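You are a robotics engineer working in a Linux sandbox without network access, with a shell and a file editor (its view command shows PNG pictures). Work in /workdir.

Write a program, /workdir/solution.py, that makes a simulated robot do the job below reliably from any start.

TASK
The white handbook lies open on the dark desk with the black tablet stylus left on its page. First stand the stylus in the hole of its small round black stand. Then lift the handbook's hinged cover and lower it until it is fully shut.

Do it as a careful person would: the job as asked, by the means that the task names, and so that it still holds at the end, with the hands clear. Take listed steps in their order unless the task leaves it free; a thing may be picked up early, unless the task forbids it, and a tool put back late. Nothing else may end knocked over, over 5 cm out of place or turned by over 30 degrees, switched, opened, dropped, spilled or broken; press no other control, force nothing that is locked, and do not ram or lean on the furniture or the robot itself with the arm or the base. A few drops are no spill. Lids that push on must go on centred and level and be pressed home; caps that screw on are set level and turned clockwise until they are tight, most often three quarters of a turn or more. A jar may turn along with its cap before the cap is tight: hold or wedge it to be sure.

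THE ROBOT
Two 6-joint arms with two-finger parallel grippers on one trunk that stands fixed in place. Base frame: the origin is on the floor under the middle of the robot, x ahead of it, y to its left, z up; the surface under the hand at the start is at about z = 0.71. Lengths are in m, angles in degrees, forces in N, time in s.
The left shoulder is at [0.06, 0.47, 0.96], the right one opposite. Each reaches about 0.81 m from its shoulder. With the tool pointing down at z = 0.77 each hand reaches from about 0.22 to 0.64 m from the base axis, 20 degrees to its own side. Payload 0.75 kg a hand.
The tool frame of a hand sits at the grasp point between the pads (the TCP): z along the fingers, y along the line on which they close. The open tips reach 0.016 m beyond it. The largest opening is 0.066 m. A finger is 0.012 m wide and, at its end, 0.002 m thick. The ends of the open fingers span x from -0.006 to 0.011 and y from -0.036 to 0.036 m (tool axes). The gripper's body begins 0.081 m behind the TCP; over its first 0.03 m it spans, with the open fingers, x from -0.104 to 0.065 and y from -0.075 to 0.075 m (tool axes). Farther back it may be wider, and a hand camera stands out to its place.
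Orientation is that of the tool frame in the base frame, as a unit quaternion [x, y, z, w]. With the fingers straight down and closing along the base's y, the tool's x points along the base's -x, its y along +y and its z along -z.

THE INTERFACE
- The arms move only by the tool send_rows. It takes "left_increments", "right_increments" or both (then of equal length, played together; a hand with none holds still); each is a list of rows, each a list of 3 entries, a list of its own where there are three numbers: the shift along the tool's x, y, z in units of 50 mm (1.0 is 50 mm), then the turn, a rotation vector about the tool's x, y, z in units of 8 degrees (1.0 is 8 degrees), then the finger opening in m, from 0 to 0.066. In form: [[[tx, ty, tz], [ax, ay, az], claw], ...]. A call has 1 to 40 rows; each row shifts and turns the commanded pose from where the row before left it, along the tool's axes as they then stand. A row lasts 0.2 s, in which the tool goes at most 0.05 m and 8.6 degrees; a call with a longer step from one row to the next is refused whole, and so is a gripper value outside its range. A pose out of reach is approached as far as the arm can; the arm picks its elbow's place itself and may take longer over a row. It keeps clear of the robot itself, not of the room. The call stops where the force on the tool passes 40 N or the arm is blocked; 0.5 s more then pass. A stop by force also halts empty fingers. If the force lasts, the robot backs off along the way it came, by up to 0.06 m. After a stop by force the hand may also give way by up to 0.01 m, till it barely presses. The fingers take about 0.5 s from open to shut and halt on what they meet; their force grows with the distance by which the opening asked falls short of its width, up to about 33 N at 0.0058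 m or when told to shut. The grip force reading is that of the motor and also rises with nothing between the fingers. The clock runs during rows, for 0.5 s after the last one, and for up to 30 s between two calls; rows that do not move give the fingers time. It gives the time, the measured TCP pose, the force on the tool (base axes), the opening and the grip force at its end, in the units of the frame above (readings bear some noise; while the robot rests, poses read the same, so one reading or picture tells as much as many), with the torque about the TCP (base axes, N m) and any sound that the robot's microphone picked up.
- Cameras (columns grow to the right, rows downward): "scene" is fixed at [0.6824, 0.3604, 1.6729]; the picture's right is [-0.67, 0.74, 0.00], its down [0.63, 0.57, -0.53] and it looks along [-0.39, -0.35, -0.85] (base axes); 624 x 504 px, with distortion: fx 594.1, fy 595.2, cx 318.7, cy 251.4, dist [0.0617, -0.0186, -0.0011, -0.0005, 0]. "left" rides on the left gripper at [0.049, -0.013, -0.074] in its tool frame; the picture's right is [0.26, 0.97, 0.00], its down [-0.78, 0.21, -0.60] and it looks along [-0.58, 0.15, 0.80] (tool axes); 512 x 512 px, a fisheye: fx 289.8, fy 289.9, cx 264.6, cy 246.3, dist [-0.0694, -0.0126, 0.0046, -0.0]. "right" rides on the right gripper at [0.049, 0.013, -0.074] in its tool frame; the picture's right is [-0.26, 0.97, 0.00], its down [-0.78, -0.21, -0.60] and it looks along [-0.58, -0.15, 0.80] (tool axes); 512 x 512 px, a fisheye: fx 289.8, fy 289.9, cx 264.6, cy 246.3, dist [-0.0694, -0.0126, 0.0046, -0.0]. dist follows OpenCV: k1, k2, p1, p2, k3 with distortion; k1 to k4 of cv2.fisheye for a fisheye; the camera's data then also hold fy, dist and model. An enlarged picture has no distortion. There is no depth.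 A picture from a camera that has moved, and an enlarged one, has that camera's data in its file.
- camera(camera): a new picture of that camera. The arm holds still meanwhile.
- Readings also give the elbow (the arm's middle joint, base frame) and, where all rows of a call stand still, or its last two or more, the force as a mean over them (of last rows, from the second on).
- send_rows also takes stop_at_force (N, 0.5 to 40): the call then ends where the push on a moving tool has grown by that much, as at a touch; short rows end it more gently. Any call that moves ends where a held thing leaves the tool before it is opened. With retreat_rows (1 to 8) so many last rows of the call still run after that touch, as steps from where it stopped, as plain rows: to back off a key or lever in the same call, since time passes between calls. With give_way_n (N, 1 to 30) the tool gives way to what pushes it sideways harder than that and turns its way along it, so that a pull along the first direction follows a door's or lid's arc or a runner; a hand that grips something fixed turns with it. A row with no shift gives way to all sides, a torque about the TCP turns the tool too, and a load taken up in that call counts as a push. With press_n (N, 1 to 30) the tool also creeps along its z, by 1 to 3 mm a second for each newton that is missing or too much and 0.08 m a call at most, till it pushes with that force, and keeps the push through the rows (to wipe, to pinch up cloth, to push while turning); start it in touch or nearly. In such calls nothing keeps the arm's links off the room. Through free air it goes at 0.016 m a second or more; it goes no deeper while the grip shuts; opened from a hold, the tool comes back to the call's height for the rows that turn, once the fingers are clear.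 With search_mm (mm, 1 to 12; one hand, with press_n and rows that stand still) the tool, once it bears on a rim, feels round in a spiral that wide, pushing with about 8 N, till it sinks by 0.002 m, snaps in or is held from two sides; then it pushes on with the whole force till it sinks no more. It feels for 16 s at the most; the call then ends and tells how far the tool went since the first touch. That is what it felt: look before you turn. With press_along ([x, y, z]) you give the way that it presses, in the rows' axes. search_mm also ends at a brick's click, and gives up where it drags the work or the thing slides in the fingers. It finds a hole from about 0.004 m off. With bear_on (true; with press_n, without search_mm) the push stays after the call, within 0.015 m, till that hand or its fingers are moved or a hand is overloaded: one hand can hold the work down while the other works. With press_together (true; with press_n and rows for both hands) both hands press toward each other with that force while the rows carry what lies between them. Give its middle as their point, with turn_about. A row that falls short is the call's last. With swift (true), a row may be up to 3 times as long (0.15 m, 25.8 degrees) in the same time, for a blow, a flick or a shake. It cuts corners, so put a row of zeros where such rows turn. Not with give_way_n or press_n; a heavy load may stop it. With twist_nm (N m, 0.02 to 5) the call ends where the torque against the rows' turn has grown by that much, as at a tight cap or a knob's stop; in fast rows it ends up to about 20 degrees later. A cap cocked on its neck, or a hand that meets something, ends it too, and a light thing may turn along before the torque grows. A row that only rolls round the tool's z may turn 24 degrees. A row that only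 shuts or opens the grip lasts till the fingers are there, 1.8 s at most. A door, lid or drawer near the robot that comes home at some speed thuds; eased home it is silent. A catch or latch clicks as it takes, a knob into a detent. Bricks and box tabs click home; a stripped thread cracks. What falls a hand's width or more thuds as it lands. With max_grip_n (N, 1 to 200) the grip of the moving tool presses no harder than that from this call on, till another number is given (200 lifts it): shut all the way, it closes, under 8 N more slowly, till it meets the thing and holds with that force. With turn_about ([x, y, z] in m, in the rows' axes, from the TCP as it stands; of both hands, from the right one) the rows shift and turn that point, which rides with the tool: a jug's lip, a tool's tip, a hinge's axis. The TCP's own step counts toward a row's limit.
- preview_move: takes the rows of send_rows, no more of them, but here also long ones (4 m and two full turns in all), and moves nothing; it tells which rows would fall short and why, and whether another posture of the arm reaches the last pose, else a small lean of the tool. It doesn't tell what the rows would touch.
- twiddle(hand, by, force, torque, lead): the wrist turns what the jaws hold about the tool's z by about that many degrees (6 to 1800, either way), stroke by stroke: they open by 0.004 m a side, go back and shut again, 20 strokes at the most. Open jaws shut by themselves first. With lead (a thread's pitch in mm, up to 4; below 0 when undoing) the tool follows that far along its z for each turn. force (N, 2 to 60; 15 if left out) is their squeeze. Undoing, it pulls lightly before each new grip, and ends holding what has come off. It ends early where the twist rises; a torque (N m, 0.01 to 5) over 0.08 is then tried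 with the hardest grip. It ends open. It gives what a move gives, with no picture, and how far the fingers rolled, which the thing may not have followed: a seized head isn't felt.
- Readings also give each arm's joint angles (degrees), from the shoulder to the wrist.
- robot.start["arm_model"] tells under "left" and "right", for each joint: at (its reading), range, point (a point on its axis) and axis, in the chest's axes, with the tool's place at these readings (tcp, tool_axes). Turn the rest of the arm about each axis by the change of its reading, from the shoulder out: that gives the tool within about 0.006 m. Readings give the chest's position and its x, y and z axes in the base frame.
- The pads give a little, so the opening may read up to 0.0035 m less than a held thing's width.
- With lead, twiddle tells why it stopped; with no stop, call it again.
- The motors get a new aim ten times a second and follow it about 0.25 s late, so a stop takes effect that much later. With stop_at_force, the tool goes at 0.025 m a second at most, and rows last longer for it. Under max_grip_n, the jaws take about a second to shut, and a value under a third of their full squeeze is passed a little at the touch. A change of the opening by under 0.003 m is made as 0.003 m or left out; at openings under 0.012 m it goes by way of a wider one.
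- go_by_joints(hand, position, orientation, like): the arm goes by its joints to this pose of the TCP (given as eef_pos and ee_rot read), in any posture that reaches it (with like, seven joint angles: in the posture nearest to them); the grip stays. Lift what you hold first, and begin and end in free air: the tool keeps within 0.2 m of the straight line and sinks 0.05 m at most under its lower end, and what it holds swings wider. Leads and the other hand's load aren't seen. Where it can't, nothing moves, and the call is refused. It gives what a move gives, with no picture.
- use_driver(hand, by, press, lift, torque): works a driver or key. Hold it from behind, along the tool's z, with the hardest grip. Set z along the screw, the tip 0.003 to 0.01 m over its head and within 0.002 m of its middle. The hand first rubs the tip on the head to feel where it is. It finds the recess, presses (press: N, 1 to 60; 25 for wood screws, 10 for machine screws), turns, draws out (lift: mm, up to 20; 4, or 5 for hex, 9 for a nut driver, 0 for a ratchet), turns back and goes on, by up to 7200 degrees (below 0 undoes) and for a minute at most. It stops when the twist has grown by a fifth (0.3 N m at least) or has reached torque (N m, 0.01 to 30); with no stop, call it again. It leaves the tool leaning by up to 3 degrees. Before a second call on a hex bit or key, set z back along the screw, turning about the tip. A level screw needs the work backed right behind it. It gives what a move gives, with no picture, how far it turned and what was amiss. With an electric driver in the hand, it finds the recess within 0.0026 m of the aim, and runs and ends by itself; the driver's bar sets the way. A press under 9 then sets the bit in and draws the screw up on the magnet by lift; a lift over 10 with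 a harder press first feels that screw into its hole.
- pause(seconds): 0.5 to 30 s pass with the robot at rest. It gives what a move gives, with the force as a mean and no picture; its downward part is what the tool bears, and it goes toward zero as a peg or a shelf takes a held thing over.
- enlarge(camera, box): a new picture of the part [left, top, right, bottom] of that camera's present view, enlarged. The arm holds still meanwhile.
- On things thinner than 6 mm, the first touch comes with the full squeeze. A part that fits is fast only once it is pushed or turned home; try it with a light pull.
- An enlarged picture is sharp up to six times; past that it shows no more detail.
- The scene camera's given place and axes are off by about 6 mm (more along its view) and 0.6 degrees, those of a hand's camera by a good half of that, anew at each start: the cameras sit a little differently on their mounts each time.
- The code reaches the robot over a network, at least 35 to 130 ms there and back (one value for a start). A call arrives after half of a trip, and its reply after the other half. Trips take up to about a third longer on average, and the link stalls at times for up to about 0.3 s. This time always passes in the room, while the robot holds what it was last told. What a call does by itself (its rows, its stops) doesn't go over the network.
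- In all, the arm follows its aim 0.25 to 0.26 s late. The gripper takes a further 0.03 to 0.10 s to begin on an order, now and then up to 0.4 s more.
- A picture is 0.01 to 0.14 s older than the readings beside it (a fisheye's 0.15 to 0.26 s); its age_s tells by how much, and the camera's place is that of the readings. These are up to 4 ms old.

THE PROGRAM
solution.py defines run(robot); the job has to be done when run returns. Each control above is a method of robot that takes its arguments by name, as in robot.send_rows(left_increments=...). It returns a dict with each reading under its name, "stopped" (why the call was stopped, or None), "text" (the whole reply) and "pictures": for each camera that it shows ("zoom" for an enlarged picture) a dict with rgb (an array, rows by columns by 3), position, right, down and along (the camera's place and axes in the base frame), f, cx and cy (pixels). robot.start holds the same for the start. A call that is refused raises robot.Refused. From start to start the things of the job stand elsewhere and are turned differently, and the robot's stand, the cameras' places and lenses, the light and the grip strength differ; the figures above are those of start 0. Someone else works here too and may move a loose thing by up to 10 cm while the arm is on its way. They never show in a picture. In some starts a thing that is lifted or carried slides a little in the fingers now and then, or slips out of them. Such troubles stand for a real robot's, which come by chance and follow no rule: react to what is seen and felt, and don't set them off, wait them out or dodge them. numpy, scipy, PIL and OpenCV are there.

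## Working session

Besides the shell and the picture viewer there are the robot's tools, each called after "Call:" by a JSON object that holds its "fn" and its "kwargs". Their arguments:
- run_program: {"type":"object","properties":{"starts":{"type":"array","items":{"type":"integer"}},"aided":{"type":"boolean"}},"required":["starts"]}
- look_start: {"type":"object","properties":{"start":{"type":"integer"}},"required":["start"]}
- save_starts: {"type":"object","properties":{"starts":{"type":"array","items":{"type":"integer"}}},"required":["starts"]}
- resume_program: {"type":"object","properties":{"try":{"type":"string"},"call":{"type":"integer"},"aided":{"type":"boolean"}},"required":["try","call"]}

Start 0 reads:
time: 0.0
left_eef_pos: [0.3219, 0.1486, 1.0452]
left_ee_rot: [0.001, 1.0, 0.005, -0.003]
left_wrist_force: [0.0, 1.1, -0.8]
left_torque: [-0.01, -0.06, 0.0]
left_grip_width: 0.066
left_finger_force: 0.0
left_joint angles: [50.8, 11.3, 0.0, 78.3, 0.0, 91.2, 50.7]
left_elbow: [0.1339, 0.379, 1.2429]
right_eef_pos: [0.315, -0.1612, 1.0823]
right_ee_rot: [-0.001, 1.0, -0.003, -0.004]
right_wrist_force: [0.6, 0.4, 0.4]
right_torque: [-0.01, -0.04, -0.03]
right_grip_width: 0.066
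right_finger_force: 0.0
right_joint angles: [50.4, 8.8, 0.0, 74.6, 0.2, 97.3, 50.2]
right_elbow: [0.1269, -0.389, 1.247]
chest position: [0.0001, -0.0, 0.9598]
chest axes: [[1.0, -0.0002, 0.0], [0.0002, 1.0, 0.0], [0.0, 0.0, 1.0]]
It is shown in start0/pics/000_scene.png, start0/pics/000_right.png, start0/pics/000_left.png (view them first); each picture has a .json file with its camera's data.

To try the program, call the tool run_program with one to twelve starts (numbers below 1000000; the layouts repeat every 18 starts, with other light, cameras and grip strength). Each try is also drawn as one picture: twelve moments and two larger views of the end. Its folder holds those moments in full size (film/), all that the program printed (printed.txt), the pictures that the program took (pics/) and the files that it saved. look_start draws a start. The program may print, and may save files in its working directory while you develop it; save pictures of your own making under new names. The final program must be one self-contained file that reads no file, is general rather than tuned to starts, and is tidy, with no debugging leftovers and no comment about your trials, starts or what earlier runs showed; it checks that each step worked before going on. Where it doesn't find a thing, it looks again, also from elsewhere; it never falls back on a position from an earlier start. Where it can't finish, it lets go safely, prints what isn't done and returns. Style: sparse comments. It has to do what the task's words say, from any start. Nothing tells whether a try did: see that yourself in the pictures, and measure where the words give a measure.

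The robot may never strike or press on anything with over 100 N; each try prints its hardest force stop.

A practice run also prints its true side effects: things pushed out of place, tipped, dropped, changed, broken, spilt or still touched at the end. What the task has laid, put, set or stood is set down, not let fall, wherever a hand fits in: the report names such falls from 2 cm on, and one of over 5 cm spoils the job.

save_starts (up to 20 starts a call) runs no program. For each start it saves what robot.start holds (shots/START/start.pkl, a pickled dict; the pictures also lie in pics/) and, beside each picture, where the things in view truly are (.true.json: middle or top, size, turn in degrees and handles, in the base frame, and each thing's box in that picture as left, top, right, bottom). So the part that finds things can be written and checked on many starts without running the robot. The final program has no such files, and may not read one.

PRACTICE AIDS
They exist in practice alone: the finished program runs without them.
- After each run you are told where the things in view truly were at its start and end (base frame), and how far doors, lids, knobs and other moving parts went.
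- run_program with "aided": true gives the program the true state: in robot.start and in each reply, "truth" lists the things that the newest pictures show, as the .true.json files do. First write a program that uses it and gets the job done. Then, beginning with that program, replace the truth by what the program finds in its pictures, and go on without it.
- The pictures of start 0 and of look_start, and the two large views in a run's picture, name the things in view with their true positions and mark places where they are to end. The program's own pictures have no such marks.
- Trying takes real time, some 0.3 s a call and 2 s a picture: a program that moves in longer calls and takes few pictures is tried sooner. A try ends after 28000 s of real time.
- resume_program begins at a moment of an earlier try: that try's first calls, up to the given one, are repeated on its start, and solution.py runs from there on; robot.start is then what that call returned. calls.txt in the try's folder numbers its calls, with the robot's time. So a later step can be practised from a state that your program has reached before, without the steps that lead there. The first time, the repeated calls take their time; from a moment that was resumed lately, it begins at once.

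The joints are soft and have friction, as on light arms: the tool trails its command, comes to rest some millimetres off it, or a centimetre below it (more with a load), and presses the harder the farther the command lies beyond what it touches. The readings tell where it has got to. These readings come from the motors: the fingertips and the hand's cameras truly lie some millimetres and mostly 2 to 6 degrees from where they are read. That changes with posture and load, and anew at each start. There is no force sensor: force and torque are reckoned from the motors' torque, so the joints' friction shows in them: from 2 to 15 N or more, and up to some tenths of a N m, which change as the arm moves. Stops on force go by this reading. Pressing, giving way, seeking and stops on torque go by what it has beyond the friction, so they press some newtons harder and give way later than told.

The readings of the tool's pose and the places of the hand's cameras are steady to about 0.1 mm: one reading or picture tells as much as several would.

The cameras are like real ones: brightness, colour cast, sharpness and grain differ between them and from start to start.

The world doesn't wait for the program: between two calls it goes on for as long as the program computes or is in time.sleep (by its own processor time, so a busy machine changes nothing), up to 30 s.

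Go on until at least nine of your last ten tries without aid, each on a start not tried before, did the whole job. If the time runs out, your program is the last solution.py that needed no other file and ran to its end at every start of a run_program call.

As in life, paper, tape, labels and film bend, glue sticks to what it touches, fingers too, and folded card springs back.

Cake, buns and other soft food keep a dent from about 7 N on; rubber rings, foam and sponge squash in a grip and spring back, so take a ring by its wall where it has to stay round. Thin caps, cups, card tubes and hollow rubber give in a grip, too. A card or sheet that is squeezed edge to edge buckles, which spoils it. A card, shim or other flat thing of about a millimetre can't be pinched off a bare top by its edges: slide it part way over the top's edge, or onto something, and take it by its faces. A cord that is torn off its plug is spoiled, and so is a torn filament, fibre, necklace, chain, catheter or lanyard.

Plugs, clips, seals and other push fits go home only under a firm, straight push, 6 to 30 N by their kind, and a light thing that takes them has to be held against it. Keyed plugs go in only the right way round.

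```bash
cd /workdir; ls -laR . | head -60; cat start0/pics/*.json; nproc; free -g; python3 -V; pip list 2>/dev/null | head -80
```

```text
.:
total 16
drwxr-xr-x  4 agent agent 4096 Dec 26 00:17 .
drwxr-xr-x 22 root  root  4096 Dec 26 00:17 ..
drwxr-xr-x  2 agent agent 4096 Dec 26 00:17 pics
drwxr-xr-x  3 agent agent 4096 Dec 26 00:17 start0

./pics:
total 8
drwxr-xr-x 2 agent agent 4096 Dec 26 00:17 .
drwxr-xr-x 4 agent agent 4096 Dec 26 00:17 ..

./start0:
total 12
drwxr-xr-x 3 agent agent 4096 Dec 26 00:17 .
drwxr-xr-x 4 agent agent 4096 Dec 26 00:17 ..
drwxr-xr-x 2 agent agent 4096 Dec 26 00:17 pics

./start0/pics:
total 1304
drwxr-xr-x 2 agent agent   4096 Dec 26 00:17 .
drwxr-xr-x 3 agent agent   4096 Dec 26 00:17 ..
-rw-r--r-- 1 agent agent    271 Jan  1  1970 000_left.json
-rw-r--r-- 1 agent agent 371790 Jan  1  1970 000_left.png
-rw-r--r-- 1 agent agent    275 Jan  1  1970 000_right.json
-rw-r--r-- 1 agent agent 459029 Jan  1  1970 000_right.png
-rw-r--r-- 1 agent agent    276 Jan  1  1970 000_scene.json
-rw-r--r-- 1 agent agent 475825 Jan  1  1970 000_scene.png
{"position": [0.2741, 0.1351, 1.1195], "right": [-0.2548, 0.9669, 0.0129], "down": [0.7805, 0.1977, 0.5931], "along": [0.571, 0.1612, -0.805], "f": 289.8, "cx": 264.6, "cy": 246.3, "fy": 289.9, "dist": [-0.0694, -0.0126, 0.0046, -0.0], "model": "fisheye", "age_s": 0.216}{"position": [0.2672, -0.1484, 1.1565], "right": [0.254, 0.9672, -0.0083], "down": [0.7819, -0.2003, 0.5904], "along": [0.5693, -0.1564, -0.8071], "f": 289.8, "cx": 264.6, "cy": 246.3, "fy": 289.9, "dist": [-0.0694, -0.0126, 0.0046, -0.0], "model": "fisheye", "age_s": 0.182}{"position": [0.6824, 0.3604, 1.6729], "right": [-0.6711, 0.7414, 0.0], "down": [0.63, 0.5702, -0.5272], "along": [-0.3909, -0.3538, -0.8497], "f": 594.1, "cx": 318.7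, "cy": 251.4, "fy": 595.2, "dist": [0.0617, -0.0186, -0.0011, -0.0005, 0], "model": "radial", "age_s": 0.087}2
               total        used        free      shared  buff/cache   available
Mem:               3           0           3           0           0           3
Swap:              0           0           0
Python 3.13.15
```

View /workdir/start0/pics/000_scene.png

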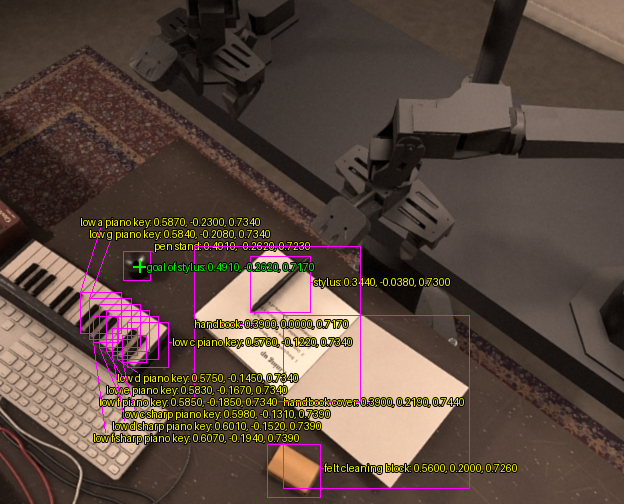

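View /workdir/start0/pics/000_right.png

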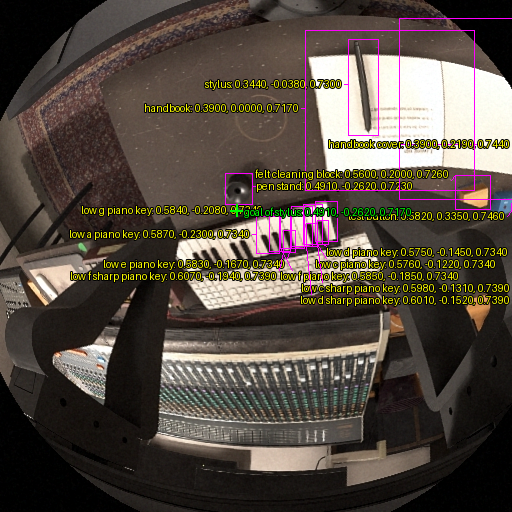

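View /workdir/start0/pics/000_left.png

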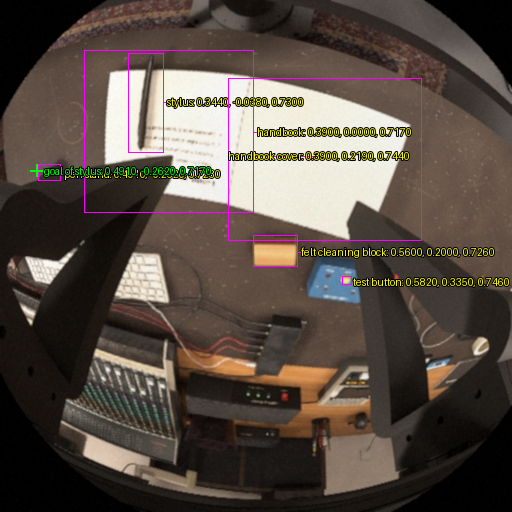

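Call:
{"fn": "save_starts", "kwargs": {"starts": [0,1,2,3,4,5,6,7,8,9,10,11,12,13,14,15,16,17]}}

```text
shots/0: start.pkl, pics/000_scene.true.json, pics/000_right.true.json, pics/000_left.true.json
shots/1: start.pkl, pics/000_scene.true.json, pics/000_right.true.json, pics/000_left.true.json
shots/2: start.pkl, pics/000_scene.true.json, pics/000_right.true.json, pics/000_left.true.json
shots/3: start.pkl, pics/000_scene.true.json, pics/000_right.true.json, pics/000_left.true.json
shots/4: start.pkl, pics/000_scene.true.json, pics/000_right.true.json, pics/000_left.true.json
shots/5: start.pkl, pics/000_scene.true.json, pics/000_right.true.json, pics/000_left.true.json
shots/6: start.pkl, pics/000_scene.true.json, pics/000_right.true.json, pics/000_left.true.json
shots/7: start.pkl, pics/000_scene.true.json, pics/000_right.true.json, pics/000_left.true.json
shots/8: start.pkl, pics/000_scene.true.json, pics/000_right.true.json, pics/000_left.true.json
shots/9: start.pkl, pics/000_scene.true.json, pics/000_right.true.json, pics/000_left.true.json
shots/10: start.pkl, pics/000_scene.true.json, pics/000_right.true.json, pics/000_left.true.json
shots/11: start.pkl, pics/000_scene.true.json, pics/000_right.true.json, pics/000_left.true.json
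shots/12: start.pkl, pics/000_scene.true.json, pics/000_right.true.json, pics/000_left.true.json
shots/13: start.pkl, pics/000_scene.true.json, pics/000_right.true.json, pics/000_left.true.json
shots/14: start.pkl, pics/000_scene.true.json, pics/000_right.true.json, pics/000_left.true.json
shots/15: start.pkl, pics/000_scene.true.json, pics/000_right.true.json, pics/000_left.true.json
shots/16: start.pkl, pics/000_scene.true.json, pics/000_right.true.json, pics/000_left.true.json
shots/17: start.pkl, pics/000_scene.true.json, pics/000_right.true.json, pics/000_left.true.json
```

```bash
cd /workdir; ls -R shots | head -40; python3 -c "
import numpy, scipy, cv2, PIL; print(numpy.__version__, scipy.__version__, cv2.__version__, PIL.__version__)"; python3 -c "import matplotlib; print(matplotlib.__version__)"; cat shots/0/pics/*.true.json
```

```text
shots:
0
1
10
11
12
13
14
15
16
17
2
3
4
5
6
7
8
9

shots/0:
pics
start.pkl

shots/0/pics:
000_left.json
000_left.png
000_left.true.json
000_right.json
000_right.png
000_right.true.json
000_scene.json
000_scene.png
000_scene.true.json

shots/1:
pics
start.pkl

shots/1/pics:
2.3.5 1.16.1 4.12.0 12.3.0
{"time_s": 0.0, "things": [{"name": "stylus", "centre": [0.344, -0.038, 0.73], "size": [0.012, 0.011, 0.153], "yaw": -90.0, "tilt": 91, "foot_top_z": [0.723, 0.736], "box": [128, 53, 163, 152]}, {"name": "pen stand", "centre": [0.491, -0.262, 0.723], "size": [0.042, 0.042, 0.027], "yaw": -70.0, "tilt": 0, "foot_top_z": [0.71, 0.737], "box": [38, 164, 60, 180]}, {"name": "handbook cover", "centre": [0.39, 0.219, 0.744], "handles": [[0.39, 0.322, 0.763]], "moves": "turns", "axis": [-1.0, 0.0, 0.0], "pivot": [0.39, 0.11, 0.725], "now": 170.0, "shut_open": [0.0, 170.0], "box": [228, 78, 421, 240]}, {"name": "handbook", "centre": [0.39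, 0.0, 0.717], "size": [0.22, 0.2, 0.014], "yaw": -90.0, "tilt": 0, "foot_top_z": [0.71, 0.724], "box": [84, 50, 253, 212]}, {"name": "felt cleaning block", "centre": [0.56, 0.2, 0.726], "size": [0.07, 0.045, 0.032], "yaw": -78.0, "tilt": 0, "foot_top_z": [0.71, 0.742], "box": [253, 235, 297, 266]}, {"name": "low d piano key", "centre": [0.575, -0.145, 0.734], "handles": [[0.556, -0.148, 0.738]], "moves": "turns", "axis": [0.14, -0.99, 0.0], "pivot": [0.631, -0.137, 0.734], "now": -0.0, "shut_open": [0.0, 4.0]}, {"name": "low c piano key", "centre": [0.576, -0.122, 0.734], "handles": [[0.553, -0.126, 0.738]], "moves": "turns", "axis": [0.14, -0.99, 0.0], "pivot": [0.627, -0.116, 0.734], "now": -0.0, "shut_open": [0.0, 4.0]}, {"name": "low e piano key", "centre": [0.583, -0.167, 0.734], "handles": [[0.559, -0.169, 0.738]], "moves": "turns", "axis": [0.14, -0.99, 0.0], "pivot": [0.634, -0.158, 0.734], "now": -0.0, "shut_open": [0.0, 4.0]}, {"name": "low f piano key", "centre": [0.585, -0.185, 0.734], "handles": [[0.562, -0.19, 0.738]], "moves": "turns", "axis": [0.14, -0.99, 0.0], "pivot": [0.637, -0.179, 0.734], "now": -0.0, "shut_open": [0.0, 4.0]}, {"name": "low g piano key", "centre": [0.584, -0.208, 0.734], "handles": [[0.566, -0.211, 0.738]], "moves": "turns", "axis": [0.14, -0.99, 0.0], "pivot": [0.64, -0.2, 0.734], "now": -0.0, "shut_open": [0.0, 4.0]}, {"name": "low c sharp piano key", "centre": [0.598, -0.131, 0.739], "handles": [[0.584, -0.133, 0.745]], "moves": "turns", "axis": [0.14, -0.99, 0.0], "pivot": [0.629, -0.126, 0.734], "now": -0.0, "shut_open": [0.0, 4.0]}, {"name": "low a piano key", "centre": [0.587, -0.23, 0.734], "handles": [[0.569, -0.232, 0.738]], "moves": "turns", "axis": [0.14, -0.99, 0.0], "pivot": [0.643, -0.222, 0.734], "now": -0.0, "shut_open":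 [0.0, 4.0]}, {"name": "low d sharp piano key", "centre": [0.601, -0.152, 0.739], "handles": [[0.588, -0.154, 0.745]], "moves": "turns", "axis": [0.14, -0.99, 0.0], "pivot": [0.632, -0.147, 0.734], "now": -0.0, "shut_open": [0.0, 4.0]}, {"name": "test button", "centre": [0.582, 0.335, 0.746], "handles": [[0.582, 0.335, 0.748]], "moves": "slides", "axis": [0.0, 0.0, -1.0], "now": -0.0, "shut_open": [0.0, 0.002], "box": [342, 276, 351, 284]}, {"name": "low f sharp piano key", "centre": [0.607, -0.194, 0.739], "handles": [[0.594, -0.196, 0.745]], "moves": "turns", "axis": [0.14, -0.99, 0.0], "pivot": [0.638, -0.19, 0.734], "now": -0.0, "shut_open": [0.0, 4.0]}]}{"time_s": 0.0, "things": [{"name": "stylus", "centre": [0.344, -0.038, 0.73], "size": [0.012, 0.011, 0.153], "yaw": -90.0, "tilt": 91, "foot_top_z": [0.723, 0.736], "box": [348, 39, 378, 135]}, {"name": "pen stand", "centre": [0.491, -0.262, 0.723], "size": [0.042, 0.042, 0.027], "yaw": -70.0, "tilt": 0, "foot_top_z": [0.71, 0.737], "box": [225, 173, 252, 204]}, {"name": "handbook cover", "centre": [0.39, 0.219, 0.744], "handles": [[0.39, 0.322, 0.763]], "moves": "turns", "axis": [-1.0, 0.0, 0.0], "pivot": [0.39, 0.11, 0.725], "now": 170.0, "shut_open": [0.0, 170.0], "box": [399, 18, 558, 199]}, {"name": "handbook", "centre": [0.39, 0.0, 0.717], "size": [0.22, 0.2, 0.014], "yaw": -90.0, "tilt": 0, "foot_top_z": [0.71, 0.724], "box": [305, 30, 474, 190]}, {"name": "felt cleaning block", "centre": [0.56, 0.2, 0.726], "size": [0.07, 0.045, 0.032], "yaw": -78.0, "tilt": 0, "foot_top_z": [0.71, 0.742], "box": [455, 175, 490, 209]}, {"name": "low d piano key", "centre": [0.575, -0.145, 0.734], "handles": [[0.556, -0.148, 0.738]], "moves": "turns", "axis": [0.14, -0.99, 0.0], "pivot": [0.631, -0.137, 0.734], "now": -0.0, "shut_open":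 [0.0, 4.0], "box": [303, 204, 322, 244]}, {"name": "low c piano key", "centre": [0.576, -0.122, 0.734], "handles": [[0.553, -0.126, 0.738]], "moves": "turns", "axis": [0.14, -0.99, 0.0], "pivot": [0.627, -0.116, 0.734], "now": -0.0, "shut_open": [0.0, 4.0], "box": [315, 201, 337, 241]}, {"name": "low e piano key", "centre": [0.583, -0.167, 0.734], "handles": [[0.559, -0.169, 0.738]], "moves": "turns", "axis": [0.14, -0.99, 0.0], "pivot": [0.634, -0.158, 0.734], "now": -0.0, "shut_open": [0.0, 4.0], "box": [291, 206, 312, 246]}, {"name": "low f piano key", "centre": [0.585, -0.185, 0.734], "handles": [[0.562, -0.19, 0.738]], "moves": "turns", "axis": [0.14, -0.99, 0.0], "pivot": [0.637, -0.179, 0.734], "now": -0.0, "shut_open": [0.0, 4.0], "box": [280, 210, 304, 248]}, {"name": "low g piano key", "centre": [0.584, -0.208, 0.734], "handles": [[0.566, -0.211, 0.738]], "moves": "turns", "axis": [0.14, -0.99, 0.0], "pivot": [0.64, -0.2, 0.734], "now": -0.0, "shut_open": [0.0, 4.0], "box": [269, 213, 290, 251]}, {"name": "low c sharp piano key", "centre": [0.598, -0.131, 0.739], "handles": [[0.584, -0.133, 0.745]], "moves": "turns", "axis": [0.14, -0.99, 0.0], "pivot": [0.629, -0.126, 0.734], "now": -0.0, "shut_open": [0.0, 4.0], "box": [317, 220, 328, 244]}, {"name": "low a piano key", "centre": [0.587, -0.23, 0.734], "handles": [[0.569, -0.232, 0.738]], "moves": "turns", "axis": [0.14, -0.99, 0.0], "pivot": [0.643, -0.222, 0.734], "now": -0.0, "shut_open": [0.0, 4.0], "box": [256, 216, 279, 253]}, {"name": "low d sharp piano key", "centre": [0.601, -0.152, 0.739], "handles": [[0.588, -0.154, 0.745]], "moves": "turns", "axis": [0.14, -0.99, 0.0], "pivot": [0.632, -0.147, 0.734], "now": -0.0, "shut_open": [0.0, 4.0], "box": [306, 223, 317, 246]}, {"name": "test button", "centre":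 [0.582, 0.335, 0.746], "handles": [[0.582, 0.335, 0.748]], "moves": "slides", "axis": [0.0, 0.0, -1.0], "now": -0.0, "shut_open": [0.0, 0.002], "box": [511, 203, 517, 211]}, {"name": "low f sharp piano key", "centre": [0.607, -0.194, 0.739], "handles": [[0.594, -0.196, 0.745]], "moves": "turns", "axis": [0.14, -0.99, 0.0], "pivot": [0.638, -0.19, 0.734], "now": -0.0, "shut_open": [0.0, 4.0], "box": [283, 230, 295, 252]}]}{"time_s": 0.0, "things": [{"name": "stylus", "centre": [0.344, -0.038, 0.73], "size": [0.012, 0.011, 0.153], "yaw": -90.0, "tilt": 91, "foot_top_z": [0.723, 0.736], "box": [250, 256, 310, 312]}, {"name": "pen stand", "centre": [0.491, -0.262, 0.723], "size": [0.042, 0.042, 0.027], "yaw": -70.0, "tilt": 0, "foot_top_z": [0.71, 0.737], "box": [123, 251, 150, 280]}, {"name": "handbook cover", "centre": [0.39, 0.219, 0.744], "handles": [[0.39, 0.322, 0.763]], "moves": "turns", "axis": [-1.0, 0.0, 0.0], "pivot": [0.39, 0.11, 0.725], "now": 170.0, "shut_open": [0.0, 170.0], "box": [283, 315, 469, 488]}, {"name": "handbook", "centre": [0.39, 0.0, 0.717], "size": [0.22, 0.2, 0.014], "yaw": -90.0, "tilt": 0, "foot_top_z": [0.71, 0.724], "box": [194, 246, 360, 401]}, {"name": "felt cleaning block", "centre": [0.56, 0.2, 0.726], "size": [0.07, 0.045, 0.032], "yaw": -78.0, "tilt": 0, "foot_top_z": [0.71, 0.742], "box": [267, 444, 320, 497]}, {"name": "low d piano key", "centre": [0.575, -0.145, 0.734], "handles": [[0.556, -0.148, 0.738]], "moves": "turns", "axis": [0.14, -0.99, 0.0], "pivot": [0.631, -0.137, 0.734], "now": -0.0, "shut_open": [0.0, 4.0], "box": [117, 316, 158, 359]}, {"name": "low c piano key", "centre": [0.576, -0.122, 0.734], "handles": [[0.553, -0.126, 0.738]], "moves": "turns", "axis": [0.14, -0.99, 0.0], "pivot": [0.627, -0.116, 0.734], "now":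 -0.0, "shut_open": [0.0, 4.0], "box": [127, 322, 168, 367]}, {"name": "low e piano key", "centre": [0.583, -0.167, 0.734], "handles": [[0.559, -0.169, 0.738]], "moves": "turns", "axis": [0.14, -0.99, 0.0], "pivot": [0.634, -0.158, 0.734], "now": -0.0, "shut_open": [0.0, 4.0], "box": [106, 310, 149, 351]}, {"name": "low f piano key", "centre": [0.585, -0.185, 0.734], "handles": [[0.562, -0.19, 0.738]], "moves": "turns", "axis": [0.14, -0.99, 0.0], "pivot": [0.637, -0.179, 0.734], "now": -0.0, "shut_open": [0.0, 4.0], "box": [99, 304, 140, 347]}, {"name": "low g piano key", "centre": [0.584, -0.208, 0.734], "handles": [[0.566, -0.211, 0.738]], "moves": "turns", "axis": [0.14, -0.99, 0.0], "pivot": [0.64, -0.2, 0.734], "now": -0.0, "shut_open": [0.0, 4.0], "box": [89, 298, 131, 339]}, {"name": "low c sharp piano key", "centre": [0.598, -0.131, 0.739], "handles": [[0.584, -0.133, 0.745]], "moves": "turns", "axis": [0.14, -0.99, 0.0], "pivot": [0.629, -0.126, 0.734], "now": -0.0, "shut_open": [0.0, 4.0], "box": [122, 335, 146, 362]}, {"name": "low a piano key", "centre": [0.587, -0.23, 0.734], "handles": [[0.569, -0.232, 0.738]], "moves": "turns", "axis": [0.14, -0.99, 0.0], "pivot": [0.643, -0.222, 0.734], "now": -0.0, "shut_open": [0.0, 4.0], "box": [80, 292, 121, 333]}, {"name": "low d sharp piano key", "centre": [0.601, -0.152, 0.739], "handles": [[0.588, -0.154, 0.745]], "moves": "turns", "axis": [0.14, -0.99, 0.0], "pivot": [0.632, -0.147, 0.734], "now": -0.0, "shut_open": [0.0, 4.0], "box": [112, 328, 137, 355]}, {"name": "test button", "centre": [0.582, 0.335, 0.746], "handles": [[0.582, 0.335, 0.748]], "moves": "slides", "axis": [0.0, 0.0, -1.0], "now": -0.0, "shut_open": [0.0, 0.002]}, {"name": "low f sharp piano key", "centre": [0.607, -0.194, 0.739], "handles": [[0.594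, -0.196, 0.745]], "moves": "turns", "axis": [0.14, -0.99, 0.0], "pivot": [0.638, -0.19, 0.734], "now": -0.0, "shut_open": [0.0, 4.0], "box": [93, 316, 118, 342]}]}Traceback (most recent call last):
  File "<string>", line 1, in <module>
    import matplotlib; print(matplotlib.__version__)
    ^^^^^^^^^^^^^^^^^
ModuleNotFoundError: No module named 'matplotlib'
```

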